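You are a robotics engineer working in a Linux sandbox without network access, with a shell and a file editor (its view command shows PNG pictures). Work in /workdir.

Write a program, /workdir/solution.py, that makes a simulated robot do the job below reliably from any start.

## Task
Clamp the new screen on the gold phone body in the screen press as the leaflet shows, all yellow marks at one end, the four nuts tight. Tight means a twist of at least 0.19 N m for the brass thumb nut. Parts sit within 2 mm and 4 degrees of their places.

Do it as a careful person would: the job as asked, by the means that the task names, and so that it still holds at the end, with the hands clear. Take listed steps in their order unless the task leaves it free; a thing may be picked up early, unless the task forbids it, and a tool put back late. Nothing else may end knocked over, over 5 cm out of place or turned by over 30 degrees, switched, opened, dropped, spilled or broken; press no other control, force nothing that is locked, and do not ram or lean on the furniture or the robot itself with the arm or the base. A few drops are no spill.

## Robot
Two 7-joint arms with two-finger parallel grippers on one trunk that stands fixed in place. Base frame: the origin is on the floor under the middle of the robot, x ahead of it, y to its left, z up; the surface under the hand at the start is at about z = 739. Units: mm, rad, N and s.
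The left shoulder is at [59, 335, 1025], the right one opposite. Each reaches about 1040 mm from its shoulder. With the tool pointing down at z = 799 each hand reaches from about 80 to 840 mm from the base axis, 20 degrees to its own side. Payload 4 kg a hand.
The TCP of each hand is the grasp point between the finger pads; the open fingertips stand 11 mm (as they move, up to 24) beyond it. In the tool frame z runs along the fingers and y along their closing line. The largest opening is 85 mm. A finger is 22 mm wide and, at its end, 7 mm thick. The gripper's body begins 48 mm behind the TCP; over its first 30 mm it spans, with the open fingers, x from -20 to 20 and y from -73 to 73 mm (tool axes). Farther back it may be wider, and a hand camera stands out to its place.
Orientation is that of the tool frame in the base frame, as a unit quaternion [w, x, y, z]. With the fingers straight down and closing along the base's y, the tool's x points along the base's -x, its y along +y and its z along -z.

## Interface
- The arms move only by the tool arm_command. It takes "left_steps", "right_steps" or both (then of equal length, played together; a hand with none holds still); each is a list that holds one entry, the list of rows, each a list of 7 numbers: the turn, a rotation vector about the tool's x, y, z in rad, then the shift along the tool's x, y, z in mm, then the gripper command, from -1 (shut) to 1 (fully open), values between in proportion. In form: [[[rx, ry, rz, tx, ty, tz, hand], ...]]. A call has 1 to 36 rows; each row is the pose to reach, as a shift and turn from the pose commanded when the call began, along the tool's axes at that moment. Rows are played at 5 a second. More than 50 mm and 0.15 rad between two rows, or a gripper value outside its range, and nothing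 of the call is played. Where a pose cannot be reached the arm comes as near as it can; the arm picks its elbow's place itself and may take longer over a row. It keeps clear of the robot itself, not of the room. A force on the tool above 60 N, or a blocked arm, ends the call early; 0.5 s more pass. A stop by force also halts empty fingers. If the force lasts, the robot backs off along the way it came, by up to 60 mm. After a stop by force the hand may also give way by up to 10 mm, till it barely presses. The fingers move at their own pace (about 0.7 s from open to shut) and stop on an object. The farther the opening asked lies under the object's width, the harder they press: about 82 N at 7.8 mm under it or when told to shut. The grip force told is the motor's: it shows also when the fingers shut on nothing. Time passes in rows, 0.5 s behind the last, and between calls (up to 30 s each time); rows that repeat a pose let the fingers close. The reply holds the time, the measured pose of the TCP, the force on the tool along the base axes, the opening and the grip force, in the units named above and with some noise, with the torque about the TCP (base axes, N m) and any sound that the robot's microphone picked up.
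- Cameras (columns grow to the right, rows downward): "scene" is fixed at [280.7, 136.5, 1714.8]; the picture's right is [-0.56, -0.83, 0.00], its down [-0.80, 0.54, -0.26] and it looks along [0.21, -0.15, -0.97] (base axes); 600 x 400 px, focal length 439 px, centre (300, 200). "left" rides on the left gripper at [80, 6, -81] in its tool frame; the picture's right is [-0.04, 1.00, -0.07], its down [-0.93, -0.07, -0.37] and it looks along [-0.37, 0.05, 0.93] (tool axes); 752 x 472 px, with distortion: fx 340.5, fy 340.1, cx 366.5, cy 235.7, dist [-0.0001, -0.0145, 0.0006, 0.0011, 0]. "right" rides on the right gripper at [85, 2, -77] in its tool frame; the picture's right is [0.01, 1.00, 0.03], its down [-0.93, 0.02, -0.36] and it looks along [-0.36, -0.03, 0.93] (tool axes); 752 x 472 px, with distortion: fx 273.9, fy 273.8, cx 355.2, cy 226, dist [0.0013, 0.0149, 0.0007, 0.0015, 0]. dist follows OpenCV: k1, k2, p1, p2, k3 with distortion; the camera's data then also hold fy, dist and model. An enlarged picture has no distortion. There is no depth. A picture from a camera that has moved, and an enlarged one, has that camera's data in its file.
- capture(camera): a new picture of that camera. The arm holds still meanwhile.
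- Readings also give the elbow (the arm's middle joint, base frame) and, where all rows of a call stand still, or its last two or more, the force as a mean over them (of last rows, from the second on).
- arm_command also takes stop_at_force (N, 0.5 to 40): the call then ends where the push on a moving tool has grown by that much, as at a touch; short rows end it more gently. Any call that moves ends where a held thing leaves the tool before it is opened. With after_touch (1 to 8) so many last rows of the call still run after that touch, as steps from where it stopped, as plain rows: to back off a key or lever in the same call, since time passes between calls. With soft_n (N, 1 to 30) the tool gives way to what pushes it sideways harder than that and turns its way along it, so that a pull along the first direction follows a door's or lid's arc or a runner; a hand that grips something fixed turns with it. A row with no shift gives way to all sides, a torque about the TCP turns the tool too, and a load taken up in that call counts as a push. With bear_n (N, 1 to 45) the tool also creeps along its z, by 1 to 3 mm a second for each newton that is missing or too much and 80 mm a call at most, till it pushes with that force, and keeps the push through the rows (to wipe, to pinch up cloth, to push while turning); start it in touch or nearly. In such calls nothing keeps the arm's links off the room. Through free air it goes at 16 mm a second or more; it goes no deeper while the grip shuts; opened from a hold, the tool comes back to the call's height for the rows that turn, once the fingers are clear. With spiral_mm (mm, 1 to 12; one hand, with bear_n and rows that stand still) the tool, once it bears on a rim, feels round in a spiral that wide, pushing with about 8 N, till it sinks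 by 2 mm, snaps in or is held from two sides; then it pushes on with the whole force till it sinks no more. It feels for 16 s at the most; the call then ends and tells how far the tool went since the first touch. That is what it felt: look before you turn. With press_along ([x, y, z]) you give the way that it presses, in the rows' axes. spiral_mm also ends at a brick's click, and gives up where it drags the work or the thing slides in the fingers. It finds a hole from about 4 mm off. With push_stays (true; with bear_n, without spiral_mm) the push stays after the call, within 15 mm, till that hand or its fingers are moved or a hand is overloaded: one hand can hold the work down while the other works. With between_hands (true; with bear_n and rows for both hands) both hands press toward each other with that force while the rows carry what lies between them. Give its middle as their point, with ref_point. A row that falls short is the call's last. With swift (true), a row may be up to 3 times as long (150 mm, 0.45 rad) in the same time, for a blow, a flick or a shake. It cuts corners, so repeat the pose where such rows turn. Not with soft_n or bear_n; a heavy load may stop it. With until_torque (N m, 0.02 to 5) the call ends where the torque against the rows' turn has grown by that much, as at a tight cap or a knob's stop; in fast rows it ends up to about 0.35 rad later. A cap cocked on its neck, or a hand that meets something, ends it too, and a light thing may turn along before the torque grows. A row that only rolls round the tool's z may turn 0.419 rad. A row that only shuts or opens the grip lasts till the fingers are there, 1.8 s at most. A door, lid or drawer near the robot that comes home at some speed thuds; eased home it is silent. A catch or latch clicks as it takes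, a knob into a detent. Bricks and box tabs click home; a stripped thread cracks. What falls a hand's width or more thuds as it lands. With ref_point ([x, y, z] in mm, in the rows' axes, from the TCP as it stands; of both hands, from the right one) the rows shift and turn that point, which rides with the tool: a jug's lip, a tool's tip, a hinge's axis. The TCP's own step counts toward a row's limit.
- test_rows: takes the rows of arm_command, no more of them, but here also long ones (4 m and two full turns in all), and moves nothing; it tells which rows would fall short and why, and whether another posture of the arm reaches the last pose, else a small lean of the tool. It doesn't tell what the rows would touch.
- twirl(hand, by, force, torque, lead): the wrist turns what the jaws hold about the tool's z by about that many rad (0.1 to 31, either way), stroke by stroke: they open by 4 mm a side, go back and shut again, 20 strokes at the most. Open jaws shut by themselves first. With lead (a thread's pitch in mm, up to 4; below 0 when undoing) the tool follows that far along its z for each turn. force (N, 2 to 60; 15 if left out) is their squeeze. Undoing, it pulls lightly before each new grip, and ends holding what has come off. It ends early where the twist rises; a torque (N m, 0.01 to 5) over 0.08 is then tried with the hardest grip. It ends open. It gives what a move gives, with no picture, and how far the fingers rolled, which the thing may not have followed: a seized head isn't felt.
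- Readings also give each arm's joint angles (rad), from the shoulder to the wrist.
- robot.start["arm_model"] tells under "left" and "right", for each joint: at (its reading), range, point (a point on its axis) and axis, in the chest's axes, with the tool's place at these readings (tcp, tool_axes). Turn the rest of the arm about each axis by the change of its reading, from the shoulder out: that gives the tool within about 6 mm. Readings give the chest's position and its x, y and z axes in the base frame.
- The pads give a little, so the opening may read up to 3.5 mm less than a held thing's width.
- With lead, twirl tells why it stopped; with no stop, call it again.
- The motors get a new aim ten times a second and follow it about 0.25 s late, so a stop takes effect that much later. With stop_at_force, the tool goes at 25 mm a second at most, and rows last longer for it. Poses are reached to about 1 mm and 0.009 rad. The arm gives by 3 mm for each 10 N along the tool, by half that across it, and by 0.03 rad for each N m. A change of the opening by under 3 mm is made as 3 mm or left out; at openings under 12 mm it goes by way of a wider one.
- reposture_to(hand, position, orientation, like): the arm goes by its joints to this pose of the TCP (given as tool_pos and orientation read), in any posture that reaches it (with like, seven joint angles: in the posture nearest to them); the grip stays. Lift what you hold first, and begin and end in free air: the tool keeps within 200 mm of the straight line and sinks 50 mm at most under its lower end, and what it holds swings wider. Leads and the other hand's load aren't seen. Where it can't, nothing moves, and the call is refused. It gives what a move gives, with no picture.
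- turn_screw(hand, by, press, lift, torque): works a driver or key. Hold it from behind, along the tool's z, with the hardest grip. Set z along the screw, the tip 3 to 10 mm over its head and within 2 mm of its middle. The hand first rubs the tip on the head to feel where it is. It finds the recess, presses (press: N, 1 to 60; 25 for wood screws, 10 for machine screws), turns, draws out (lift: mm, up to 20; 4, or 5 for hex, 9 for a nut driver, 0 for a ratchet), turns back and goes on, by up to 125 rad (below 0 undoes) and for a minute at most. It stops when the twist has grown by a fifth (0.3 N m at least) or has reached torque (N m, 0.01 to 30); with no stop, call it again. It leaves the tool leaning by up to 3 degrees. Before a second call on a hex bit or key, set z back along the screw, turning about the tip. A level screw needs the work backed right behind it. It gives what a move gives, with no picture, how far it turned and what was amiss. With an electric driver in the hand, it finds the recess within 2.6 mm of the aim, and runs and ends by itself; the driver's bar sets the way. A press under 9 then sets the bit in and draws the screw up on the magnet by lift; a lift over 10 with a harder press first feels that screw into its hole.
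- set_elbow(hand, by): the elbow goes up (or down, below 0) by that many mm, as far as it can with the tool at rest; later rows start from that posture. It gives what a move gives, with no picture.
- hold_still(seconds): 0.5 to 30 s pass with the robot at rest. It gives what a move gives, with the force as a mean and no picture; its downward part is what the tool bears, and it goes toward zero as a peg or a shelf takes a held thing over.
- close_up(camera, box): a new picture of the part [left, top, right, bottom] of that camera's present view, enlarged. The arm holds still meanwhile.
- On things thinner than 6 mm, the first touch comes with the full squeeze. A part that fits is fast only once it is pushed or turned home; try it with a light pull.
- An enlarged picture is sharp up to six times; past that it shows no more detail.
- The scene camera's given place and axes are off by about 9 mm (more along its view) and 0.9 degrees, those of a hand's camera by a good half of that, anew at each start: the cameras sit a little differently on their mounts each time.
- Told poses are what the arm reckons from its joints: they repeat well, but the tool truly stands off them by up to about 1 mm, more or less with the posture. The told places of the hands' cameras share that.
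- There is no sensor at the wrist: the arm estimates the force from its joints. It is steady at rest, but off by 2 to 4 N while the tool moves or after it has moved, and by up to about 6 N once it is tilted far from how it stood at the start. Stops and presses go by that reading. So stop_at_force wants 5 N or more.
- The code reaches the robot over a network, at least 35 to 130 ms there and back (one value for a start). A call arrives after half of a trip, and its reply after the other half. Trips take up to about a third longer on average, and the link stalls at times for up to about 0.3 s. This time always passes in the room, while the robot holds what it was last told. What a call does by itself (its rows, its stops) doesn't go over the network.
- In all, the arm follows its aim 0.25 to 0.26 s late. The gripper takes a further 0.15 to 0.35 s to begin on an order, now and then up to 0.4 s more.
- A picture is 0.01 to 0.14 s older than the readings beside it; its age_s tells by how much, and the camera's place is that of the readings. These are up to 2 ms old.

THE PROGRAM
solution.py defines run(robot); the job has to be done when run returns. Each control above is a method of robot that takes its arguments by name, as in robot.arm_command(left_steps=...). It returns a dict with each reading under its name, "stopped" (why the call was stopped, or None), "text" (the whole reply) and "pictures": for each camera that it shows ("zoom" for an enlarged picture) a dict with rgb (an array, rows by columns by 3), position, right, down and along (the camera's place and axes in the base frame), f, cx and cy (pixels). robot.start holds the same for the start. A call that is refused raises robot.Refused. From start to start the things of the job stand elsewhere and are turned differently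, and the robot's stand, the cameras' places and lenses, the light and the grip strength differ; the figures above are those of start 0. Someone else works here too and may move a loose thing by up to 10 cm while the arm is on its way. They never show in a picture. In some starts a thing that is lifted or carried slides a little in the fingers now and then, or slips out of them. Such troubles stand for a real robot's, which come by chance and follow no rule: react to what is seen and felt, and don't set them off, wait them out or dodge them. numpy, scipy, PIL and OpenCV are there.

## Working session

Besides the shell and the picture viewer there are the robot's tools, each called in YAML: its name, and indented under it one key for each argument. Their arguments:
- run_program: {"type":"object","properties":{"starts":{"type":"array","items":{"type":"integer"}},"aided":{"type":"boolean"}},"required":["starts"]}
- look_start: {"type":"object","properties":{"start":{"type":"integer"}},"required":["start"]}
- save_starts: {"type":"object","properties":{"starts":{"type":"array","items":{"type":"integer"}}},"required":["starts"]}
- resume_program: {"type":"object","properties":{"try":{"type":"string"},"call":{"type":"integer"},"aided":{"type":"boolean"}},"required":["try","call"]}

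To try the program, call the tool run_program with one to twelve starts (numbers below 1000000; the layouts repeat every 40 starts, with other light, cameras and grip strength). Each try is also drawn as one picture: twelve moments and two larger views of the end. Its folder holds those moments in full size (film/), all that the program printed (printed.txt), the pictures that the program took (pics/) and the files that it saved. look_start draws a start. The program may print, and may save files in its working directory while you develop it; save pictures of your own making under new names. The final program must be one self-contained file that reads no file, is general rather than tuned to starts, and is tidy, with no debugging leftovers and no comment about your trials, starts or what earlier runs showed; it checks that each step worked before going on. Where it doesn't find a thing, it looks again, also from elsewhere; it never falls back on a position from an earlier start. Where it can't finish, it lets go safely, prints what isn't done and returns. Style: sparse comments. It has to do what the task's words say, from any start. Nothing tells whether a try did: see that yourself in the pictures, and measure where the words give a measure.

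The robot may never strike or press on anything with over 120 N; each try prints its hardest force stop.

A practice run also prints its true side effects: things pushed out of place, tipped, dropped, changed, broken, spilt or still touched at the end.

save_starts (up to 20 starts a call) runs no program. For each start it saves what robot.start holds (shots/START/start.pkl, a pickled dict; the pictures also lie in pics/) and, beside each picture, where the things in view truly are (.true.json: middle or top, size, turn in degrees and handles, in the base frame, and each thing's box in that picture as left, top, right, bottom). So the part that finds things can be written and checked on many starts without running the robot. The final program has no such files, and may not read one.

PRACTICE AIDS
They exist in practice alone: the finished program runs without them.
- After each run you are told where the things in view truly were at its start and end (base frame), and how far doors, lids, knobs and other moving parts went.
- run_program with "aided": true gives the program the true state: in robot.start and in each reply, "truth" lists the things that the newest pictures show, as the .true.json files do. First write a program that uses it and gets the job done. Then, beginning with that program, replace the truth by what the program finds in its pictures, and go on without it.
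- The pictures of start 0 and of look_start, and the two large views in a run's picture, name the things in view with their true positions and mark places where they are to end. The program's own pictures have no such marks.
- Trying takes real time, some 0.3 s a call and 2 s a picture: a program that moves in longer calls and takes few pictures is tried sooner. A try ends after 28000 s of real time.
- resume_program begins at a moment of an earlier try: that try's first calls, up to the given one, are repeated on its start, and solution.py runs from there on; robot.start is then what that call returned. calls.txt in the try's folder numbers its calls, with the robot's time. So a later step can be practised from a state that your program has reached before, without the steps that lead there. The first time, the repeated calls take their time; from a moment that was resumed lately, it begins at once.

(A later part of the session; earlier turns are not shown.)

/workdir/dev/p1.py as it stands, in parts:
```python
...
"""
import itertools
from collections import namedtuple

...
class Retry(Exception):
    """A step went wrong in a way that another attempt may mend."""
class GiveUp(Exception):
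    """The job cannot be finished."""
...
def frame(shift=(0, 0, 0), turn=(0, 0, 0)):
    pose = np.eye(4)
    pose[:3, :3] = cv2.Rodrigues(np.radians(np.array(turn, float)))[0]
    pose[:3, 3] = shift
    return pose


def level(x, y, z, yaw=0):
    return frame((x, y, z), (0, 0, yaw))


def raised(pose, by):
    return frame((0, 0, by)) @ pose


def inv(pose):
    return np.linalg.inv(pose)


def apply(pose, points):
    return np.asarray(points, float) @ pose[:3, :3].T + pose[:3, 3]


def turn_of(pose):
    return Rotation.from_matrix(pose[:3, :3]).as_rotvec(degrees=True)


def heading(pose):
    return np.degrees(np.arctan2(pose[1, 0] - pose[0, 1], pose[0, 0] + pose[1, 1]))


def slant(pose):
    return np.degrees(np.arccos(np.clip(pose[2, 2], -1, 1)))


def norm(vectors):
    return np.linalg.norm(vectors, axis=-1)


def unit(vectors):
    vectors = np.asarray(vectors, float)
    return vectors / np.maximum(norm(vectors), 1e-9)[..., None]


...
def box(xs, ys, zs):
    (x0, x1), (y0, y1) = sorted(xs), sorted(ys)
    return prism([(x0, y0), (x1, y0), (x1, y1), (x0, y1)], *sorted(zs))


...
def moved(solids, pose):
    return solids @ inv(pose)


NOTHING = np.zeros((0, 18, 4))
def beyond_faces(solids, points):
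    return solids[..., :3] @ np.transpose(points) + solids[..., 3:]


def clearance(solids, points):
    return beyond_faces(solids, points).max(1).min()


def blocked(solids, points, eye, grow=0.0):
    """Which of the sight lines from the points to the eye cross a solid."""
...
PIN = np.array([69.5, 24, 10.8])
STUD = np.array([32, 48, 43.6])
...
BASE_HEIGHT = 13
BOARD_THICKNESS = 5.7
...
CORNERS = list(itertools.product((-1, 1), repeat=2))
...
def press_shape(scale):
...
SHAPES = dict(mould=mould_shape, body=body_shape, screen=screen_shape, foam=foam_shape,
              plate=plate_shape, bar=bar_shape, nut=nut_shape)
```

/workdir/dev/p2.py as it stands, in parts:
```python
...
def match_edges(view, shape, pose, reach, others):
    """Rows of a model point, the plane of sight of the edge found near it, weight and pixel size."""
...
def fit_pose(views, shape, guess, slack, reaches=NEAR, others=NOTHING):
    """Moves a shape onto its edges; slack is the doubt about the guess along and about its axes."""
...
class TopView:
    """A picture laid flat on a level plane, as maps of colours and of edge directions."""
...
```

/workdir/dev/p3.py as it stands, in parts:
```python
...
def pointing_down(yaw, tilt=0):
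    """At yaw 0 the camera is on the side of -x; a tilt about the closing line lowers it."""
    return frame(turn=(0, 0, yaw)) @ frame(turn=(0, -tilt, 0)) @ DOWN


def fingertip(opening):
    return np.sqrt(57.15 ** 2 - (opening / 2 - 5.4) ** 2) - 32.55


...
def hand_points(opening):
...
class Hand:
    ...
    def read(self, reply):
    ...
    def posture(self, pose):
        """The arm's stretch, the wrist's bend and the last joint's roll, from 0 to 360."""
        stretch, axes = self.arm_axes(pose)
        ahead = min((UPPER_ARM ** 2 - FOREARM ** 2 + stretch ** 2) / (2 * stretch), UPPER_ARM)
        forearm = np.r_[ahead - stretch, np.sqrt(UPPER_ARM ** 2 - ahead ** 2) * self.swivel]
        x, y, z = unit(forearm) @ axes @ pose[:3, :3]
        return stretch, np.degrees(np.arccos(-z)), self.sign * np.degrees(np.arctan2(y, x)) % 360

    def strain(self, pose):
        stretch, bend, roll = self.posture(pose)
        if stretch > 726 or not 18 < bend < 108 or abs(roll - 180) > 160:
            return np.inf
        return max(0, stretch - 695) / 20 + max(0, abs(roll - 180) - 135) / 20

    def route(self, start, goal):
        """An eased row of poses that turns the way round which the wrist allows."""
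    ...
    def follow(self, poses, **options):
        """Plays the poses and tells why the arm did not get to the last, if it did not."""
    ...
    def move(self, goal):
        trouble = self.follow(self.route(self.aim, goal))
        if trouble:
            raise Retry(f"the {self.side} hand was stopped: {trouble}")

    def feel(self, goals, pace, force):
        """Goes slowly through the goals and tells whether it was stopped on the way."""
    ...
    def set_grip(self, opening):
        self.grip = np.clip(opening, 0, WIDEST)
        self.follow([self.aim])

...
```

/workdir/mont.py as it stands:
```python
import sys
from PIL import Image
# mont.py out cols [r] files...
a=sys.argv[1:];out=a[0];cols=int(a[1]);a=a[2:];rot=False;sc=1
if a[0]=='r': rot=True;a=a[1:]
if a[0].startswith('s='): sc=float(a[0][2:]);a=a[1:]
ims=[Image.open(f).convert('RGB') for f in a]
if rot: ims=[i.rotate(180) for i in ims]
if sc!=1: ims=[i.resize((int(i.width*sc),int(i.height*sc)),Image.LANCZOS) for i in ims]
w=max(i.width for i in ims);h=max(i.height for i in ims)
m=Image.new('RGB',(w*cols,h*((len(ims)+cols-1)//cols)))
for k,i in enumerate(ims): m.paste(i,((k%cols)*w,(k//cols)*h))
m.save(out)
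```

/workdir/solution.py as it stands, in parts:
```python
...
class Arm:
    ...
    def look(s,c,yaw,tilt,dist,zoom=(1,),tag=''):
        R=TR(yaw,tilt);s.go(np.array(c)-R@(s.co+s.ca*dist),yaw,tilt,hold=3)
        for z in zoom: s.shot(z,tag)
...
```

```bash
cd /workdir && cat > dev/p4.py <<'EOF'
# ------------------------------------------------------------------- bench

# Where the parts go, in the leaflet's order: kind, x, y, z, yaw, and how far
# above that seat a part first meets the press. A nut's seat is the stud's tip.
Seat = namedtuple("Seat", "kind x y z yaw entry")
SEATS = [Seat("mould", -PIN[0], 0, 19.9, -90, 11), Seat("mould", PIN[0], 0, 19.9, 90, 11),
         Seat("body", 0, 0, 12.8, 0, 19), Seat("screen", 0, 0, 15.6, 0, 12),
         Seat("foam", 0, 0, 20.6, 0, 22), Seat("plate", 0, 0, 28.7, 0, 5),
         *(Seat("bar", x * STUD[0], 0, 37.5, 90, 14) for x in (-1, 1)),
         *(Seat("nut", x * STUD[0], y * STUD[1], 56.2, 0, 3) for x, y in CORNERS[::-1])]
PERIOD = dict(mould=360, body=360, screen=360, foam=180, plate=180, bar=180, nut=30)
STACKED = ("body", "screen", "foam", "plate")
LEAFLET = np.resize(np.array([0, -1, 0.65, 162]) / np.hypot(1, 0.65), (18, 4))


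class Part:
    def __init__(self, kind, shape, pose):
        self.kind, self.shape, self.pose = kind, shape, pose
        self.seat = None

    def solids(self):
        return moved(self.shape.solids, self.pose)

    def surroundings(self, margin):
        points = self.shape.edges[:, :3]
        bounds = zip(points.min(0) - (margin, margin, 0), points.max(0) + (margin, margin, 0))
        return apply(self.pose, list(itertools.product(*bounds)))

    def overlaps(self, other):
        """Whether either part covers the most of the other, seen from above."""
        for upper, lower in ((self, other), (other, self)):
            points = apply(lower.pose, 0.8 * lower.shape.edges[:, :3]) - (0, 0, 60)
            if blocked(upper.solids(), points, lower.pose[:3, 3] + (0, 0, 5000), 2).mean() > 0.5:
                return True
        return False


class Bench:
    """What is known of the press and the parts, and how the hands get to see them."""

    def __init__(self, robot):
        self.hands = [Hand(robot, side) for side in ("left", "right")]
        self.press = level(600, 0, 758, -90)
        self.parts = []
        self.resize(1)

    def resize(self, scale):
        self.scale = scale
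        self.press_shape = press_shape(scale)
        self.shapes = {kind: shape(scale) for kind, shape in SHAPES.items()}
        self.board = -BASE_HEIGHT * scale
        self.table = self.board - BOARD_THICKNESS

    def solids(self, but=()):
        parts = [part.solids() for part in self.parts if part not in but]
        return np.concatenate([moved(self.press_shape.solids, self.press), *parts])

    def obstacles(self, but=()):
        stack = [part for part in self.parts if part.seat and part.kind in STACKED]
        room = [LEAFLET, box((-365, 365), (-72, 130), (-99, self.board - 1)),
                box((-999, 999), (-999, 999), (-99, self.table - 1))]
        return np.r_[self.solids([*but, *stack]), moved(np.array(room), self.press)]

    def lifted(self, pose, extra=0):
        """The tool's pose, raised till the fingertips pass over everything."""
        tips = apply(pose, [(-PAD, 0, 22), (PAD, 0, 22)])[:, 2].min()
        return raised(pose, max(0, self.press[2, 3] + 64 * self.scale + extra - tips))

    def nearest_hand(self, point):
        return min(self.hands, key=lambda hand: norm(point - hand.shoulder))

    def park(self, hand):
        if not hand.parked:
            spot = (360, self.press[1, 3] + hand.sign * 370, self.press[2, 3] + 230)
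            poses = [frame(spot) @ pointing_down(yaw) for yaw in range(0, 360, 15)]
            roll = np.clip(hand.roll, 60, 300)
            self.go(hand, min(poses, key=lambda pose: abs(hand.posture(pose)[2] - roll)))
            hand.parked = True

    def go(self, hand, goal):
        above = self.lifted(hand.aim)
        if above[2, 3] > hand.aim[2, 3] + 4:
            hand.move(above)
        hand.move(goal)

    def travel(self, hand, goal):
        for other in self.hands:
            if other is not hand:
                self.park(other)
        hand.parked = False
        self.go(hand, goal)

    def viewpoint(self, hand, point, distance, roll, tilt):
        """A pose that shows the point, leaning toward the shoulder as far as the reach needs."""
        bearing = np.degrees(np.arctan2(*(point - hand.shoulder)[1::-1]))
        obstacles = self.obstacles()
        for back, lean in itertools.product((0, 30, 60), range(0, 50, 4)):
            sight = hand.mount[:3, 3] + (distance + back) * unit((-1, 0, 2.8))
            pose = (level(*point, bearing) @ frame(turn=(0, -lean, 0))
                    @ pointing_down(hand.sign * roll, tilt) @ frame(-sight))
            if hand.strain(pose) < np.inf and clearance(obstacles, apply(pose, hand_points(WIDEST))) > 25:
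                return pose
        return None

    def visit(self, hand, point, distance, roll, tilt):
        pose = self.viewpoint(hand, point, distance, roll, tilt)
        if pose is not None:
            self.travel(hand, pose)
        return pose is not None

    def spot_press(self, views):
        fits = []
        for view, height in itertools.product(views, (748, 768)):
            top = TopView(view, level(610, 0, height, -90), (260, 200))
            for place in top.search(self.press_shape, range(0, 360, 4), 1):
                fit = fit_pose([view], self.press_shape, place.pose, (10, 10, 20, 1, 1, 5), WIDE)
                log(1, "press", place.support, fit.support, fit.pose[:3, 3], heading(fit.pose))  # DEV
                fits.append(Fit(fit.pose, fit.support * place.support))
        best = max(fits, key=lambda fit: fit.support, default=Fit(None, 0))
        if best.support > 0.2:
            self.press = level(*best.pose[:3, 3], heading(best.pose))
        return best.support > 0.2

    def find_press(self):
        if self.spot_press([hand.first_view for hand in self.hands]):
            return
        for x, hand in itertools.product((620, 520, 700), self.hands):
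            point = np.array([x, 60 * hand.sign, self.press[2, 3]])
            if self.visit(hand, point, 380, 40, 0) and self.spot_press([hand.look()]):
                return
        raise GiveUp("the press was not found")

    def calibrate(self, hand):
        """Finds the press, its size and the true seat of the hand's camera from several sides."""
        sightings, guess = [], self.press
        doubt = np.array([5, 5, 5, 0.6, 0.6, 0.6, 30, 30, 30, 0.1, 0.1, 5, 0.06])

        def misses(x):
            fix, press = frame(x[:3], x[3:6]), guess @ frame(x[6:9], x[9:12])
            result = [x / doubt]
            for told, points, planes, weight in sightings:
                local = planes @ inv(told @ fix) @ press
                result.append(weight * ((local[:, :3] * points).sum(1) * (1 + x[12]) + local[:, 3]))
            return np.concatenate(result)

        x = np.zeros(13)
        for stand in ((300, 40, -15), (175, 45, 12), (175, 110, -12), (175, 175, -38), (185, 240, -5),
                      (250, 300, -30), (200, 270, -20), (220, 200, -25), (200, 80, 0), (180, 45, -30)):
            if len(sightings) == 6 or not self.visit(hand, apply(self.press, (0, 0, 10)), *stand):
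                continue
            view = hand.look(apply(self.press, [(100 * i, 70 * j, z) for i, j in CORNERS for z in (0, 30)]))
            pose, support = fit_pose([view], self.press_shape, self.press, (8, 8, 15, 2, 2, 3), WIDE)
            log(1, "calib", hand.side, stand, support, pose[:3, 3] - self.press[:3, 3])  # DEV
            if support < 0.5:
                continue
            rows = match_edges(view, self.press_shape, pose, 1, NOTHING)
            sightings.append((view.told, rows[:, :3], rows[:, 3:7] @ view.pose, np.sqrt(rows[:, 7]) / 0.25))
            x = least_squares(misses, x, loss="soft_l1", x_scale=doubt, ftol=1e-5).x
            hand.camera_fix = frame(x[:3], x[3:6])
            hand.press = self.press = guess @ frame(x[6:9], x[9:12])
            self.resize(1 + x[12])
        log(1, "calibrated", hand.side, x[:6], self.press[:3, 3], turn_of(self.press), "scale %.4f" % self.scale, "res", np.median(np.abs(misses(x))) * 0.25)  # DEV
        if len(sightings) < 4:
            raise GiveUp("the press could not be measured")

    def missing(self):
        return Counter(seat.kind for seat in SEATS) - Counter(part.kind for part in self.parts)

    def candidates(self, views, kind, x, y, lift):
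        shape = self.shapes[kind]
        plane = self.press @ level(x, y, self.board + shape.height + lift)
        yaws = [0] if kind == "nut" else range(0, PERIOD[kind], 4)
        for view in views:
            for place in TopView(view, plane, (215, 130)).search(shape, yaws, 5 if kind == "nut" else 3):
                if place.support > 0.4:
                    pose, support = fit_pose(views, shape, place.pose, (5, 5, 6, 3, 3, 5))
                    log(2, "  cand", kind, self.where(pose), "%.2f %.2f" % (place.support, support))  # DEV
                    if support > 0.55:
                        yield support * place.support, Part(kind, shape, pose)

    def search(self, x, y, lifts):
        """Looks for the missing parts round a point of the press frame."""
        hand = self.nearest_hand(apply(self.press, (3 * x, y, 0)))
        roll = 45 if hand.roll < 180 else 310
        views = [hand.look() for side in (-45, 45)
                 if self.visit(hand, apply(self.press, (x - side * hand.sign, y, 0)), 310, roll, -10)]
        for lift in lifts:
            found = [each for kind in self.missing() for each in self.candidates(views, kind, x, y, lift)]
            for merit, part in sorted(found, key=lambda each: -each[0]):
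                if merit > 0.35 and self.missing()[part.kind] and not any(map(part.overlaps, self.parts)):
                    self.parts.append(part)
                    log(1, "found", part.kind, self.where(part.pose), "%.2f" % merit, truth(part))  # DEV

    def survey(self):
        for lifts, spots in (((4,), ((-190, 20), (190, 20))),
                             ((4, 22, 40), ((0, 0), (-260, 0), (260, 0), (-150, -150), (150, -150)))):
            for x, y in spots:
                if self.missing():
                    self.search(x, y, lifts)

    def where(self, pose):  # DEV
        p = inv(self.press) @ pose  # DEV
        return "(%.1f %.1f %.1f y%.1f s%.1f)" % (*p[:3, 3], heading(p), slant(p))  # DEV


# ---------------------------------------------------------------- planning

# Ways to hold a part: x, y and yaw of the pinch, width, depth of the fingertips, cost.
SHIFTS = (0, -7, 7, -20, 20, -35, 35)
PINCHES = dict(
    mould=[*((x, 0, 0, 13.9, 12, abs(x) / 15) for x in (0, -11, 11)),
           *((0, y, 90, 75.8, 12, 2) for y in (2, 8, 16)),
           *((x, y, 90, 8.3, 12, 4) for x in (-33.75, 33.75) for y in (20, 23, 26))],
    body=[(x, 0, 0, 58, 7, abs(x) / 7) for x in SHIFTS],
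    screen=[(x, 0, 0, 58, depth, abs(x) / 7 + 2 * (4 - depth)) for x in SHIFTS for depth in (4, 2.6)],
    foam=[(x, 0, 0, 56.8, 5.5, abs(x) / 5) for x in SHIFTS],
    plate=[(x, 0, 0, 56.8, 7, abs(x) / 7) for x in SHIFTS],
    bar=[(x, 0, 0, 20, 7, abs(x) / 10) for x in SHIFTS],
    nut=[(0, 0, yaw, 25, 11.5, 0) for yaw in range(0, 180, 30)])
Grasp = namedtuple("Grasp", "pose width opening cost")
Leg = namedtuple("Leg", "hand part grasp place")


def grasps(kind, scale):
    tilts = (0, -7, 7, -14, 14, -21, 21, -28, 28)
    for (x, y, yaw, width, depth, cost), flip, tilt in itertools.product(PINCHES[kind], (0, 180), tilts):
        width *= scale
        tips = (x * scale, y * scale, PAD * abs(np.sin(np.radians(tilt))) - depth * scale)
        pose = frame(tips) @ pointing_down(yaw + flip, tilt) @ frame((0, 0, -fingertip(width)))
        cost += abs(tilt) / 7 * (1.5 if tilt > 0 else 1) * (2 if kind == "screen" else 1)
        for opening in {min(int(width + spare), WIDEST) for spare in (11, 6)}:
            if opening > width + 4:
                yield Grasp(pose, width, opening, cost + max(0, width + 10 - opening) / 2)


def crowding(obstacles, pose, opening):
    points = apply(pose, hand_points(opening))
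    near = obstacles[beyond_faces(obstacles, points[::8]).max(1).min(1) < 30]
    gap = clearance(near, points) if len(near) else 30
    return max(0, 4 - gap) if gap > 0.7 else np.inf


def plan_leg(bench, parts, places):
    """The easiest way to take one of the parts to one of the places of the press frame."""
    options = []
    for hand, part in itertools.product(bench.hands, parts):
        for grasp in grasps(part.kind, bench.scale):
            start = part.pose @ grasp.pose
            effort = grasp.cost + 0.7 * hand.parked + strain_at(bench, hand, start)
            if effort == np.inf:
                continue
            effort += crowding(bench.obstacles(), start, grasp.opening)
            effort += abs(hand.posture(start)[2] - hand.roll) / 300
            for place in places if effort < np.inf else ():
                end = bench.press @ place @ grasp.pose
                way = norm((end - start)[:2, 3]) / 100 + abs(hand.posture(end)[2] - hand.posture(start)[2]) / 150
                options.append((effort + way + strain_at(bench, hand, end), Leg(hand, part, grasp, place)))
    least, best = np.inf, None
    for effort, leg in sorted(options, key=lambda option: option[0]):
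        if effort >= least:
            break
        start, end = (pose @ leg.grasp.pose for pose in (leg.part.pose, bench.press @ leg.place))
        effort += crowding(bench.obstacles([leg.part]), end, int(leg.grasp.width + 7))
        if effort < least and max(map(leg.hand.strain, leg.hand.route(bench.lifted(start), bench.lifted(end)))) < np.inf:
            least, best = effort, leg
    log(1, "plan", parts[0].kind, "%.1f" % least, *([best.hand.side, "tilt %.0f" % (180 - slant(best.grasp.pose)), "w %.0f/%d" % best.grasp[1:3], best.grasp.pose[:3, 3], "rolls", [int(best.hand.posture(p @ best.grasp.pose)[2]) for p in (best.part.pose, bench.press @ best.place)]] if best else []))  # DEV
    return least, best


def strain_at(bench, hand, pose):
    if hand.sign * (pose[1, 3] - bench.press[1, 3]) < -150:
        return np.inf
    return max(hand.strain(pose), hand.strain(bench.lifted(pose, 5)))


# --------------------------------------------------------------------- job

class Job:
    def __init__(self, robot):
        self.robot = robot
        self.bench = Bench(robot)

    def work(self):
        bench = self.bench
        bench.find_press()
        for hand in bench.hands[::-1]:
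            bench.calibrate(hand)
            bench.search(-190 * hand.sign, 20, (4,))
        bench.survey()
        for seat in SEATS:
            self.fill(seat)

    def seat_pose(self, seat, turn=0):
        return level(*self.bench.scale * np.array(seat[1:4]), seat.yaw + turn)

    def fill(self, seat):
        bench = self.bench
        for _ in range(4):
            try:
                parts = [part for part in bench.parts if part.kind == seat.kind and not part.seat]
                if not parts:
                    raise Retry("not found")
                places = [self.seat_pose(seat, turn) for turn in range(0, 360, PERIOD[seat.kind])]
                effort, leg = plan_leg(bench, parts, places)
                if effort > 16:
                    height = bench.table + parts[0].shape.height
                    spots = [level(x, -145, height, yaw) for x in (-80, 0, 80) for yaw in range(0, 360, 45)]
                    detour, first = plan_leg(bench, parts, spots)
                    if detour + 6 < effort:
                        self.pick(first)
                        self.set_down(first, 4)
                        self.release(first)
                        self.locate(first.hand, first.part)
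                        continue
                if leg is None:
                    raise GiveUp("no way")
                self.pick(leg)
                self.set_down(leg, seat.entry * bench.scale)
                if seat.kind == "nut":
                    self.tighten(leg)
                else:
                    self.release(leg)
                self.locate(leg.hand, leg.part)
                log(0, "placed", seat.kind, "off", (inv(leg.hand.press @ leg.place) @ leg.part.pose)[:3, 3], turn_of(inv(leg.hand.press @ leg.place) @ leg.part.pose))  # DEV
                leg.part.seat = seat
                return
            except Retry as trouble:
                log(0, "RETRY", seat.kind, trouble)  # DEV
                raise GiveUp(trouble)

    def locate(self, hand, part):
        bench = self.bench
        view = hand.look(part.surroundings(14))
        pose, support = fit_pose([view], part.shape, part.pose, (5, 5, 1.5, 2, 2, 5), NEAR, bench.solids([part]))
        step = inv(part.pose) @ pose
        part.pose = pose
        log(1, "locate", part.kind, bench.where(pose), "%.2f" % support, step[:3, 3], turn_of(step), truth(part))  # DEV
        if support < 0.5:
            raise Retry("not seen")
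        return step

    def pick(self, leg):
        bench, (hand, part, grasp, _) = self.bench, leg
        hand.grip = grasp.opening
        bench.travel(hand, bench.lifted(part.pose @ grasp.pose))
        self.locate(hand, part)
        goal = part.pose @ grasp.pose
        if hand.feel([raised(goal, 35), goal], 5, 9) and hand.pose[2, 3] > goal[2, 3] + 1.5:
            raise Retry("the fingers met something")
        hand.set_grip(grasp.width - (5 if part.kind in ("foam", "nut") else 4))
        log(1, "gripped", part.kind, "%.1f" % grasp.width, hand.opening, hand.force, hand.pose[:3, 3] - goal[:3, 3])  # DEV
        if part.kind != "foam" and abs(hand.opening - grasp.width) > 2.5:
            raise Retry("the fingers did not get hold")
        hand.part, hand.hold = part, inv(grasp.pose)

    def sight(self, hand):
        """Measures how the part lies in the fingers."""
        part = hand.part
        part.pose = hand.pose @ hand.hold
        view = hand.look(part.surroundings(10))
        closing = np.abs(hand.hold[1, :3]) > 0.7
        slack = np.r_[np.where(closing, 0.5, 2), np.where(closing, 5, 1)]
        pose, support = fit_pose([view], part.shape, part.pose, slack, NEAR, self.bench.solids([part]))
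        step = inv(part.pose) @ pose
        part.pose, hand.hold = pose, hand.mount @ inv(view.told) @ pose
        log(1, "sight", part.kind, "%.2f" % support, step[:3, 3], turn_of(step), truth(part))  # DEV
        fit = fit_pose([view], self.bench.press_shape, hand.press, (1, 1, 1, .1, .1, .1), FINE, np.concatenate([p.solids() for p in self.bench.parts]))  # DEV
        log(2, "  press", "%.2f" % fit.support, fit.pose[:3, 3] - hand.press[:3, 3], (view.told @ inv(hand.mount) - hand.pose)[:3, 3])  # DEV

    def set_down(self, leg, entry):
        bench, (hand, part, grasp, place) = self.bench, leg
        seat = hand.press @ place
        extra = 20 * (part.kind == "foam")
        hand.move(bench.lifted(hand.aim, extra))
        hand.move(bench.lifted(seat @ inv(hand.hold), extra))
        self.sight(hand)
        hand.move(raised(seat @ inv(hand.hold), entry + 4))
        self.sight(hand)
        goal = seat @ inv(hand.hold)
        hand.feel([raised(goal, entry + 2), raised(goal, -3)], 2, 8)
        log(1, "down", part.kind, hand.pose[:3, 3] - goal[:3, 3], hand.force)  # DEV

    def release(self, leg):
        hand = leg.hand
        hand.set_grip(leg.grasp.width + 7)
        hand.part, leg.part.pose = None, hand.press @ leg.place
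        hand.move(self.bench.lifted(hand.aim))

    def stroke_plan(self, hand, axis):
        """The longest arc of tool poses, in the tightening direction, that hold a nut."""
        best, width = [], 24 * self.bench.scale
        obstacles = self.bench.obstacles()
        for tilt in (0, -12, -20, -27):
            tips = (0, 0, PAD * abs(np.sin(np.radians(tilt))) - 11.5 * self.bench.scale)
            poses = [axis @ frame(tips) @ pointing_down(yaw, tilt) @ frame((0, 0, -fingertip(width)))
                     for yaw in np.arange(720, 0, -7.5)]
            for easy, arc in itertools.groupby(poses, lambda pose: hand.strain(pose) < np.inf):
                arc = list(arc)
                if easy and len(arc) > len(best) + 2:
                    best = arc
        return best

    def tighten(self, leg):
        bench, hand = self.bench, leg.hand
        axis = hand.press @ leg.place
        width = 24 * bench.scale
        start = raised(hand.aim, -1.5)
        first = [axis @ level(0, 0, 0, -yaw) @ inv(axis) @ start for yaw in np.arange(0, 150, 7.5)]
        hand.follow([start, *itertools.takewhile(lambda pose: hand.strain(pose) < np.inf, first)])
        arc = self.stroke_plan(hand, axis)
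        upright = slant(arc[0]) > 179
        log(1, "arc", len(arc) * 7.5, upright)  # DEV
        hand.set_grip(width + 9)
        at = int(np.argmin([norm(turn_of(inv(hand.aim) @ pose)) for pose in arc]))
        sunk = 0.3
        hand.move(raised(arc[at], -sunk))
        stride = 3 if upright else 1
        for _ in range(30):
            hand.follow([raised(pose, -sunk) for pose in arc[:at + 1:stride][::-1]])
            hand.set_grip(width - 6)
            stopped = hand.follow([raised(pose, -sunk) for pose in arc[stride::stride]], until_torque=0.25)
            at = int(np.argmin([norm(turn_of(inv(hand.aim) @ pose)) for pose in arc]))
            log(1, "stroke", at * 7.5, "sunk %.1f" % sunk, stopped, hand.opening, hand.force, hand.torque, truth(leg.part))  # DEV
            if stopped:
                hand.set_grip(0)
                hand.follow([axis @ level(0, 0, 0, -yaw) @ inv(axis) @ hand.aim for yaw in (2, 4, 6, 8, 8)])
                loaded = self.twist(hand)
                hand.set_grip(width + 9)
                twist = loaded - self.twist(hand)
                log(1, "twist", twist, truth(leg.part))  # DEV
                if twist > 0.3:
                    break
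            sunk = min(sunk + at * 7.5 / 360, 4.7 * bench.scale)
            hand.set_grip(width + 9)
            hand.follow([raised(arc[at], -sunk)])
        hand.part, leg.part.pose = None, raised(axis, -4.7 * bench.scale)
        hand.move(bench.lifted(hand.aim))

    def twist(self, hand):
        readings = []
        for _ in range(6):
            hand.read(self.robot.hold_still(seconds=0.5))
            readings.append(hand.torque[2])
        log(1, "  torques", np.array(readings))  # DEV
        return np.mean(readings)


def run(robot):
    job = Job(robot)
    try:
        job.work()
    except GiveUp as reason:
        print("Not done:", reason)
    for hand in job.bench.hands:
        job.bench.park(hand)
EOF
cat > dev/dev.py <<'EOF'


import pickle as _pickle, time as _time, traceback as _tb
np.set_printoptions(precision=2, suppress=True, linewidth=200)
_S = dict(time=0, call=0, truth=[], lines=[], replies=[], quiet=False)
_NAMES = dict(plate='black pressure plate', bar='blue clamp bar', nut='brass thumb nut', body='gold phone body', mould='green mould end', screen='new white screen', foam='orange foam pad')


def log(level_, *words):
    text = "%4d %6.1f " % (_S["call"], _S["time"]) + " ".join("%.2f" % w if isinstance(w, float) else str(w) for w in words)
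    _S["lines"].append("%d|%s" % (level_, text))
    if level_ <= _S.get("level", -1):
        print(text)


def extra(d):
    return [l[:150] for l in d['text'].split('\n') if l and not l.startswith(('left_', 'right_', 'chest', 'time')) and 'allow a turn' not in l] or ""


def truth(part):
    ts = [t for t in _S["truth"] if t["name"] == _NAMES[part.kind]]
    if not ts:
        return ""
    mid = apply(part.pose, (0, 8.6 * part.shape.height / 19.9, -0.4 * part.shape.height) if part.kind == "mould" else (0, 0, -part.shape.height / 2))
    t = min(ts, key=lambda t: norm(t["centre"] - mid))
    return "T%s yaw %s/%.0f tilt %s" % (np.round(mid - t["centre"], 1), t["yaw"], heading(part.pose), t.get("tilt"))


class _Recorder:
    def __init__(self, robot):
        self._r, self.start, self.Refused = robot, robot.start, robot.Refused
        self._keep("start", {}, robot.start)

    def _keep(self, name, k, d):
        _S["time"] = d.get("time", _S["time"])
        if d.get("truth"):
            _S["truth"] = d["truth"]
        d = dict(d)
        d["pictures"] = {c: {a: b for a, b in p.items() if a != "rgb"} for c, p in d.get("pictures", {}).items()}
        _S["replies"].append((name, k, d))

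    def __getattr__(self, name):
        def call(**k):
            _S["call"] += 1
            d = getattr(self._r, name)(**k)
            self._keep(name, k, d)
            return d
        return call


_run = run


def run(robot):
    t0, c0 = _time.time(), _time.process_time()
    try:
        _run(_Recorder(robot))
    except Exception:
        log(-1, _tb.format_exc()[-900:])
    log(-1, "end: real %.0f cpu %.0f retries %d" % (_time.time() - t0, _time.process_time() - c0, sum("RETRY" in l for l in _S["lines"])))
    open("log.txt", "w").write("\n".join(_S["lines"]) + "\n")
    _pickle.dump(_S["replies"], open("replies.pkl", "wb"))
EOF
cat > build.py <<'EOF'
import sys
src=''.join(open(f'/workdir/dev/p{i}.py').read().rstrip('\n')+'\n\n\n' for i in (1,2,3,4)).rstrip('\n')+'\n'
if 'final' in sys.argv:
    import re
    src=''.join(l for l in src.splitlines(True) if not l.rstrip().endswith('# DEV'))
    src=re.sub(r'\n{4,}','\n\n\n',src)
else:
    src+=open('/workdir/dev/dev.py').read()
    for f in sys.argv[1:]: src+=open(f).read()
open('/workdir/solution.py','w').write(src)
compile(src,'solution.py','exec')
print(len(src.splitlines()),'lines')
EOF
sed -i 's/^import itertools$/import functools\nimport itertools/; s/^from collections import namedtuple/from collections import Counter, namedtuple/' dev/p1.py
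python build.py
cat > dev/t2.py <<'EOF'
# planner on the true layouts
import sys,json,pickle,time
sys.path.insert(0,'/workdir')
from solution import *
import solution as S
nm={v:k for k,v in S._NAMES.items()}
class R: pass
for s in range(20):
    r=R();r.start=pickle.load(open(f'/workdir/shots/{s}/start.pkl','rb'))
    T={(t['name'],tuple(t['centre'])):t for c in('scene','left','right') for t in json.load(open(f'/workdir/shots/{s}/pics/000_{c}.true.json'))['things']}.values()
    job=Job(r);b=job.bench;t0=time.time();b.find_press();t1=time.time()
    P=[t for t in T if t['name']=='screen press']
    if P:
        P=P[0];sc=P['size'][0]/184;PP=level(*P['centre'][:2],P['foot_top_z'][0]+13*sc,P['yaw'])
        e=(b.press-PP)[:3,3].round();b.press=PP;b.resize(sc)
    print(s,b.press[:3,3].round(),'sc %.2f'%b.scale,e,'%.1fs'%(t1-t0),end=' | ')
    for h in b.hands:
        print(sum(b.viewpoint(h,apply(b.press,(0,0,10)),*st) is not None for st in ((300, 40, -15), (175, 45, 12), (175, 110, -12), (175, 175, -38), (185, 240, -5),(250, 300, -30))),
          sum(b.viewpoint(h,apply(b.press,(-h.sign*x,20,0)),310,ro,-10) is not None for x in(145,235) for ro in (45,310)),end=' ')
    for t in T:
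        k=nm.get(t['name'])
        if not k: continue
        sh=b.shapes[k];p=level(*t['centre'],t['yaw']+(90 if k=='bar' else 0))
        if k=='mould': p=level(*t['centre'],t['yaw']+MY)@frame((0,-8.6*b.scale,7.9*b.scale)) if (MY:=-90) else 0
        else: p=raised(p,sh.height/2)
        b.parts.append(Part(k,sh,p))
    for seat in SEATS:
        parts=[p for p in b.parts if p.kind==seat.kind and not p.seat]
        if not parts: print('?',end=' ');continue
        t0=time.time();e,leg=plan_leg(b,parts,[job.seat_pose(seat,t) for t in range(0,360,PERIOD[seat.kind])])
        o=''
        if e>16:
            d,f=plan_leg(b,parts,[level(x,-145,b.table+parts[0].shape.height,yaw) for x in(-80,0,80) for yaw in range(0,360,45)]);o='R%.0f'%d
            leg=leg or f
        if leg is None: print(seat.kind,'NONE',end=' ');continue
        if seat.kind=='nut': o+='a%d'%(7.5*len(job.stroke_plan(leg.hand,b.press@job.seat_pose(seat))))
        print('%s%s:%.0f/t%.0f%s%s'%(seat.kind[:2],leg.hand.side[0].upper(),e,180-slant(leg.grasp.pose),'w%.0f'%leg.grasp.width if seat.kind=='mould' else '',o),end=' ')
        leg.part.seat=seat;leg.part.pose=b.press@job.seat_pose(seat)
    print('%.1fs'%(time.time()-t1))
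EOF
grep -h -A14 '"green mould' shots/0/pics/000_left.true.json | tr -d ' \n' | head -c 700; echo; python dev/t2.py
```

```text
1174 lines
{"time_s":0.0,"things":[{"name":"greenmouldend","centre":[657.0,89.0,757.0],"size":[31.0,76.0,24.0],"yaw":-174.0,"tilt":0,"foot_top_z":[745.0,769.0],"box":[218,279,285,318]},{"name":"blueclampbar","centre":[526.0,299.0,756.0],"size":[20.0,118.0,8.0],"yaw":90.0,"tilt":0,"foot_top_z":[752.0,760.0],"box":[406,136,426,237]},{"name":"greenmouldend","centre":[667.0,-14.0,757.0],"size":[31.0,76.0,24.0],"yaw":-174.0,"tilt":0,"foot_top_z":[745.0,769.0],"box":[137,292,209,331]},{"name":"blueclampbar","centre":[603.0,-239.0,756.0],"size":[20.0,118.0,8.0],"yaw":105.0,"tilt":0,"foot_top_z":[752.0,760.0],"box":[-31,257,16,323]},{"name":"goldphonebody","centre":[653.0,-132.0,756.0],"size":[124.0,58.0,7.0],
0 [560.  27. 758.] sc 1.00 [-5. -1. -2.] 1.1s | 6 4 6 4 moL:3/t0w14 moR:4/t0w14 boR:2/t0 scL:4/t0 foR:2/t0 plL:2/t0 baL:3/t0 baR:3/t0 nuR:3/t0a322 nuR:3/t0a322 nuL:3/t0a300 nuL:3/t0a315 8.9s
1 [682. -78. 750.] sc 1.08 [-23. -16.  20.] 1.0s | 6 4 6 4 moR:10/t21w15 moR:inf/t21w9R11 boL:8/t14 scL:inf/t14R10 foR:2/t0 plR:2/t0 baR:4/t0 baL:6/t14 nuR:4/t7a315 nuR:3/t0a322 nuL:6/t14a112 nuL:3/t0a322 7.7s
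2 [659. -98. 766.] sc 1.06 [-10.  13.  19.] 1.1s | 6 4 6 4 moR:10/t7w80 moR:9/t28w15 boL:8/t14 scL:inf/t28R15 foR:2/t0 plR:2/t0 baR:4/t0 baL:6/t14 nuR:3/t0a315 nuR:3/t0a322 nuL:6/t14a120 nuL:3/t0a322 6.8s
3 [547. -49. 769.] sc 1.04 [-3. -4. 13.] 1.2s | 6 4 6 4 moR:4/t0w15 moR:5/t0w15 boR:4/t0 scL:2/t0 foR:2/t0 plL:2/t0 baL:3/t0 baR:3/t0 nuR:3/t0a322 nuR:3/t0a315 nuL:3/t0a322 nuL:3/t0a307 8.1s
4 [546. -71. 767.] sc 0.99 [-8. -2.  7.] 1.0s | 6 4 6 4 moR:3/t0w14 moR:3/t0w14 boL:3/t0 scL:3/t0 foR:2/t0 plR:2/t0 baL:3/t0 baR:3/t0 nuR:3/t0a315 nuR:3/t0a315 nuL:3/t0a322 nuL:3/t0a322 8.6s
5 [608.  29. 754.] sc 1.01 [-1. -2.  3.] 1.1s | 6 4 6 4 moL:5/t7w14 moR:5/t0w14 boR:2/t0 scL:2/t0 foR:2/t0 plL:2/t0 baL:3/t0 baR:4/t0 nuR:3/t0a322 nuR:3/t0a315 nuL:3/t0a322 nuL:3/t0a307 8.4s
6 [547.  55. 757.] sc 1.02 [-2. -4.  8.] 1.2s | 6 4 6 4 moL:4/t0w14 moR:5/t0w77 boL:3/t0 scL:4/t0 foR:2/t0 plR:2/t0 baL:3/t0 baR:3/t0 nuR:3/t0a322 nuR:3/t0a322 nuL:3/t0a322 nuL:3/t0a322 8.1s
7 [606. -59. 758.] sc 0.93 [ 16. -10. -22.] 1.1s | 5 4 6 4 moR:5/t0w13 moR:7/t7w71 boL:3/t0 scL:2/t0 foR:2/t0 plR:2/t0 baL:3/t0 baR:3/t0 nuR:3/t0a322 nuR:3/t0a322 nuL:4/t0a322 nuL:4/t0a322 7.6s
8 [674. -59. 753.] sc 0.96 [ 11. -10. -21.] 1.1s | 6 4 6 4 moR:7/t14w73 moR:8/t14w73 boL:5/t7 scL:inf/t7R9 foR:2/t0 plR:2/t0 baR:4/t0 baL:6/t14 nuR:5/t0a315 nuR:4/t0a322 nuL:6/t14a135 nuL:4/t0a315 8.0s
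9 [611.  42. 757.] sc 1.08 [-8. 26. 16.] 1.1s | 6 4 6 4 moL:5/t0w15 moR:7/t7w15 boL:4/t0 scL:4/t0 foR:2/t0 plR:2/t0 baR:4/t0 baL:6/t0 nuR:4/t0a322 nuR:3/t0a315 nuL:3/t0a322 nuL:3/t0a307 8.1s
10 [636. -18. 758.] sc 0.99 [-2.  5. -8.] 1.1s | 6 4 6 4 moL:6/t7w14 moR:5/t7w75 boR:4/t0 scL:2/t0 foR:2/t0 plL:2/t0 baL:3/t0 baR:3/t0 nuR:3/t0a322 nuR:3/t0a322 nuL:4/t0a322 nuL:3/t0a300 7.9s
11 [546.  27. 753.] sc 0.98 [-2.  4. -5.] 0.9s | 6 4 6 4 moL:3/t0w14 moR:3/t0w14 boL:2/t0 scL:4/t0 foR:2/t0 plR:3/t0 baL:3/t0 baR:3/t0 nuR:3/t0a322 nuR:3/t0a322 nuL:3/t0a322 nuL:3/t0a315 8.6s
12 [559.  26. 756.] sc 0.93 [  8. -14. -20.] 1.1s | 6 4 6 4 moL:4/t0w13 moR:4/t0w70 boL:4/t0 scL:4/t0 foR:2/t0 plR:2/t0 baL:3/t0 baR:3/t0 nuR:3/t0a322 nuR:3/t0a322 nuL:3/t0a322 nuL:3/t0a307 8.4s
13 [668. -46. 768.] sc 1.03 [-11.  -2.  12.] 1.1s | 5 4 6 4 moR:7/t14w14 moL:8/t21w14 boR:4/t0 scL:8/t7 foR:2/t0 plL:4/t7 baL:4/t0 baR:3/t0 nuR:4/t7a322 nuR:3/t0a322 nuL:5/t14a150 nuL:3/t0a322 6.0s
14 [666. -28. 758.] sc 1.00 3.076444463326509 0.9s | 6 4 6 4 moL:8/t14w76 moR:6/t7w76 boR:3/t0 scL:5/t0 foR:2/t0 plL:3/t0 baL:3/t0 baR:3/t0 nuR:4/t0a322 nuR:4/t0a322 nuL:5/t7a150 nuL:3/t0a322 5.8s
15 [630. -88. 768.] sc 0.94 [ 13.   5. -22.] 0.8s | 6 4 6 4 moR:5/t0w13 moR:6/t7w13 boL:5/t0 scL:4/t0 foR:2/t0 plR:2/t0 baR:4/t0 baL:5/t7 nuR:4/t0a315 nuR:4/t0a322 nuL:6/t7a150 nuL:4/t0a315 6.2s
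16 [660.  -2. 749.] sc 0.95 [ 12.  -6. -25.] 0.8s | 6 4 6 4 moR:7/t14w72 moL:7/t14w72 boL:3/t0 scL:2/t0 foR:7/t0 plR:2/t0 baL:3/t0 baR:3/t0 nuR:4/t7a322 nuR:3/t0a322 nuL:4/t7a322 nuL:3/t0a322 5.9s
17 [690. -21. 760.] sc 0.95 [ 17. -10. -24.] 0.9s | 6 4 6 4 moR:9/t21w72 moR:6/t14w72 boR:5/t0 screen NONE foR:3/t7 plL:5/t7 baL:4/t7 baR:4/t0 nuR:5/t7a165 nuR:4/t0a315 nuL:6/t14a135 nuL:4/t0a322 5.4s
18 [641.  90. 762.] sc 0.98 [-6. -7. -7.] 0.9s | 6 4 6 4 moL:6/t7w74 moL:6/t14w74 boL:5/t0 scL:4/t0 foR:4/t7 plR:5/t14 baL:3/t0 baR:5/t7 nuL:4/t0a322 nuR:3/t0a315 nuL:3/t0a322 nuR:5/t0a322 6.5s
19 [624. 106. 766.] sc 0.95 [ 17.  -9. -39.] 0.9s | 6 4 6 4 moL:5/t7w13 moL:6/t7w72 boR:4/t7 scL:2/t0 foR:4/t7 plL:2/t0 baL:3/t0 baR:4/t7 nuL:4/t0a322 nuR:3/t0a322 nuL:3/t0a322 nuR:4/t0a322 6.5s
```

run_program:
  starts: [0]
  aided: true

```text
start 0: the program ran to its end; ended at 39 s after 23 calls; force stops 0; side effects: none; picture: runs/007_start0/film.png
truly, at the start (base frame, mm): green mould end middle [657.0, 89.0, 757.0], turned -174.0 degrees; blue clamp bar middle [526.0, 299.0, 756.0], turned 90.0 degrees; green mould end middle [667.0, -14.0, 757.0], turned -174.0 degrees; blue clamp bar middle [603.0, -239.0, 756.0], turned 105.0 degrees; gold phone body middle [653.0, -132.0, 756.0], turned -120.0 degrees; new white screen middle [600.0, 203.0, 754.0], turned 83.0 degrees; orange foam pad middle [555.0, -148.0, 753.0], turned -84.0 degrees; black pressure plate middle [516.0, 207.0, 756.0], turned 75.0 degrees; brass thumb nut middle [508.0, 356.0, 752.0], turned -85.0 degrees; brass thumb nut middle [575.0, 360.0, 752.0], turned 127.0 degrees; brass thumb nut middle [567.0, -289.0, 752.0], turned -174.0 degrees; brass thumb nut middle [642.0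, -266.0, 752.0], turned -161.0 degrees; blue contact plate middle [582.0, -427.0, 756.0], turned -84.0 degrees; screen press middle [560.0, 27.0, 773.0], turned -84.0 degrees; green radio board middle [662.0, -419.0, 756.0], turned -84.0 degrees; grey job board middle [589.0, 30.0, 746.0], turned -84.0 degrees
truly, at the end (base frame, mm): green mould end middle [657.0, 89.0, 757.0], turned -174.0 degrees; blue clamp bar middle [526.0, 299.0, 756.0], turned 90.0 degrees; green mould end middle [667.0, -14.0, 757.0], turned -174.0 degrees; blue clamp bar middle [603.0, -239.0, 756.0], turned 105.0 degrees; gold phone body middle [653.0, -132.0, 756.0], turned -120.0 degrees; new white screen middle [600.0, 203.0, 754.0], turned 83.0 degrees; orange foam pad middle [555.0, -148.0, 753.0], turned -84.0 degrees; black pressure plate middle [516.0, 207.0, 756.0], turned 75.0 degrees; brass thumb nut middle [508.0, 356.0, 752.0], turned -85.0 degrees; brass thumb nut middle [575.0, 360.0, 752.0], turned 127.0 degrees; brass thumb nut middle [567.0, -289.0, 752.0], turned -174.0 degrees; brass thumb nut middle [642.0, -266.0, 752.0], turned -161.0 degrees
Not done: the press could not be measured
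  23   39.2 end: real 35 cpu 2 retries 0
```

```bash
cd /workdir && cut -c1-220 runs/007_start0/log.txt; ls runs/007_start0/pics/*.png; python mont.py /tmp/m.png 3 s=0.66 $(ls runs/007_start0/pics/*.png | tail -n +4 | head -9)
```

```text
1|   0    0.0 press 0.89 0.86 [554.75  25.66 755.89] -83.52
1|   0    0.0 press 0.96 0.85 [554.77  25.65 755.86] -83.53
1|   0    0.0 press 0.89 0.81 [557.22  28.25 752.91] -83.36
1|   0    0.0 press 0.87 0.80 [557.21  28.29 752.9 ] -83.37
2|   1    3.3   move left 9 err [ 0.   -0.45 -0.26] [ 0.11  0.04 -0.03] F [2.5 0.3 0.4] open 85.1 roll 36/38 sw 4 
2|   2    5.7   move right 8 err [-0.03  0.46  0.  ] [ 0.14  0.44 -0.2 ] F [ 0.5  0.5 -0.7] open 85.1 roll 47/47 sw -50 
1|   3    5.7 calib right (300, 40, -15) 0.98 [ 3.48  1.19 -1.01]
2|   4    7.2   move right 4 err [ 0.28  0.22 -0.78] [ 0.08  0.08 -0.03] F [-0.2 -0.1 -1.5] open 85.1 roll 44/44 sw -51 
2|   5    9.2   move right 7 err [-0.15  0.2   0.26] [ 0.15 -0.1  -0.21] F [ 0.8  0.9 -0.7] open 85.1 roll 68/69 sw -37 
1|   6    9.2 calib right (175, 45, 12) 0.43 [-7.37 -1.74 -2.37]
2|   7   12.5   move right 13 err [0.42 0.14 0.24] [-0.33  0.09  0.14] F [ 0.7 -0.3  0.6] open 85.1 roll 116/117 sw -33 
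1|   8   12.5 calib right (175, 110, -12) 0.38 [-4.29  3.3  47.86]
2|   9   15.8   move right 13 err [0.04 0.4  0.15] [-0.07  0.22 -0.11] F [0.7 0.3 0.9] open 85.1 roll 176/180 sw -8 
1|  10   15.8 calib right (175, 175, -38) 0.36 [-4.15 -1.6  -9.68]
2|  11   19.5   move right 14 err [-0.11 -0.33 -0.86] [0.09 0.01 0.06] F [ 0.  -1.  -0.4] open 85.1 roll 246/247 sw -3 
1|  12   19.5 calib right (185, 240, -5) 0.30 [ 2.26 -2.69 12.49]
2|  13   22.8   move right 13 err [-0.17  0.02  0.13] [-0.19 -0.05 -0.16] F [ 0.1 -0.5 -1.5] open 85.1 roll 314/315 sw 11 
1|  14   22.8 calib right (250, 300, -30) 0.35 [8.36 4.46 0.74]
2|  15   25.3   move right 9 err [-0.03  0.1  -0.22] [-0.03  0.09  0.18] F [-1.7  0.2  0.7] open 85.1 roll 280/281 sw 5 
1|  16   25.3 calib right (200, 270, -20) 0.43 [10.28 -1.89 24.69]
2|  17   28.4   move right 12 err [-0.28 -0.26  0.43] [ 0.07 -0.13 -0.09] F [ 0.6  1.  -1. ] open 85.1 roll 217/218 sw -3 
1|  18   28.4 calib right (220, 200, -25) 0.47 [ 0.18 -6.51 34.99]
2|  19   33.1   move right 20 err [-0.01  0.17 -0.66] [0.04 0.11 0.02] F [-1.3  0.5 -1. ] open 85.1 roll 87/88 sw -24 
1|  20   33.1 calib right (200, 80, 0) 0.36 [-15.02  11.65  32.22]
2|  21   35.6   move right 9 err [ 0.08 -0.45 -0.12] [ 0.21 -0.08  0.11] F [ 0.1  0.9 -0.5] open 85.1 roll 42/43 sw -38 
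1|  22   35.6 calib right (180, 45, -30) 0.94 [ -0.35 -23.66  46.75]
1|  22   35.6 calibrated right [-77.99   0.34 193.95  -0.35   0.13  -0.11] [524.59 -65.7  978.43] [ -0.02   0.03 -83.41] scale -0.3511 res 0.02
2|  23   39.2   move right 14 err [-0.7  -0.3   0.07] [-0.17  0.19  0.18] F [0.3 0.4 0. ] open 85.1 roll 27/28 sw -2 
-1|  23   39.2 end: real 35 cpu 2 retries 0
runs/007_start0/pics/000_left.png
runs/007_start0/pics/000_right.png
runs/007_start0/pics/000_scene.png
runs/007_start0/pics/004_zoom.png
runs/007_start0/pics/007_zoom.png
runs/007_start0/pics/010_right.png
runs/007_start0/pics/012_right.png
runs/007_start0/pics/015_zoom.png
runs/007_start0/pics/017_zoom.png
runs/007_start0/pics/020_zoom.png
runs/007_start0/pics/022_zoom.png
runs/007_start0/pics/025_zoom.png
runs/007_start0/pics/027_zoom.png
```

View /tmp/m.png

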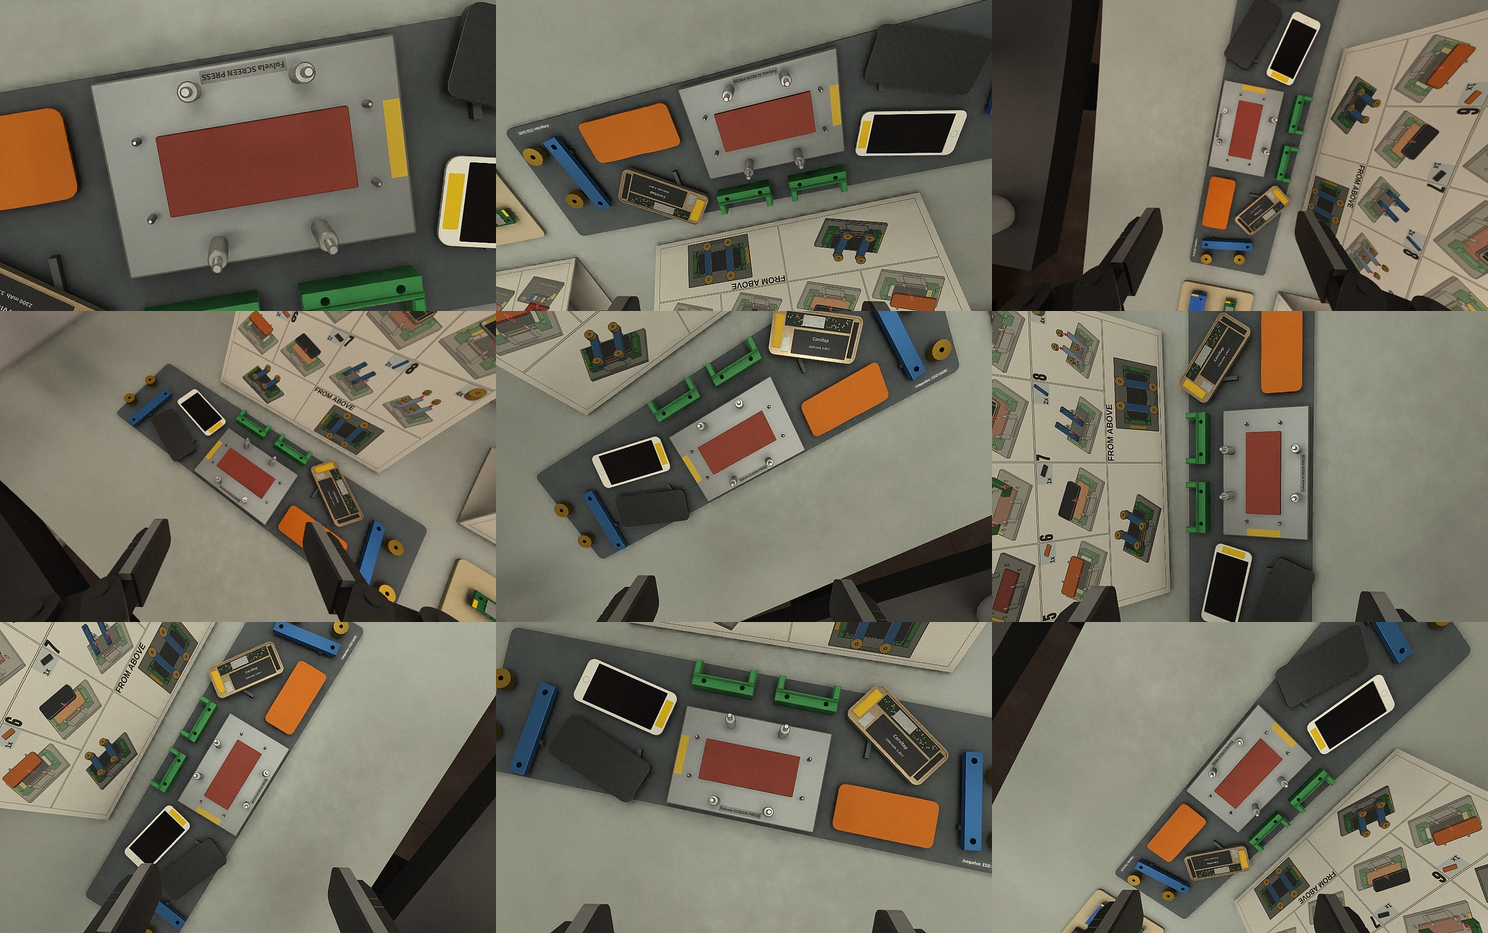

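```bash
cd /workdir && python - <<'EOF'
s=open('dev/p4.py').read()
s=s.replace("result.append(weight * ((local[:, :3] * points).sum(1) * (1 + x[12]) + local[:, 3]))","result.append(weight * ((local[:, :3] * points).sum(1) + local[:, 3] / (1 + x[12])))")
s=s.replace("sightings.append((view.told, rows[:, :3], rows","sightings.append((view.told, rows[:, :3] / self.scale, rows")
open('dev/p4.py','w').write(s)
EOF
python build.py
```

```text
1174 lines
```

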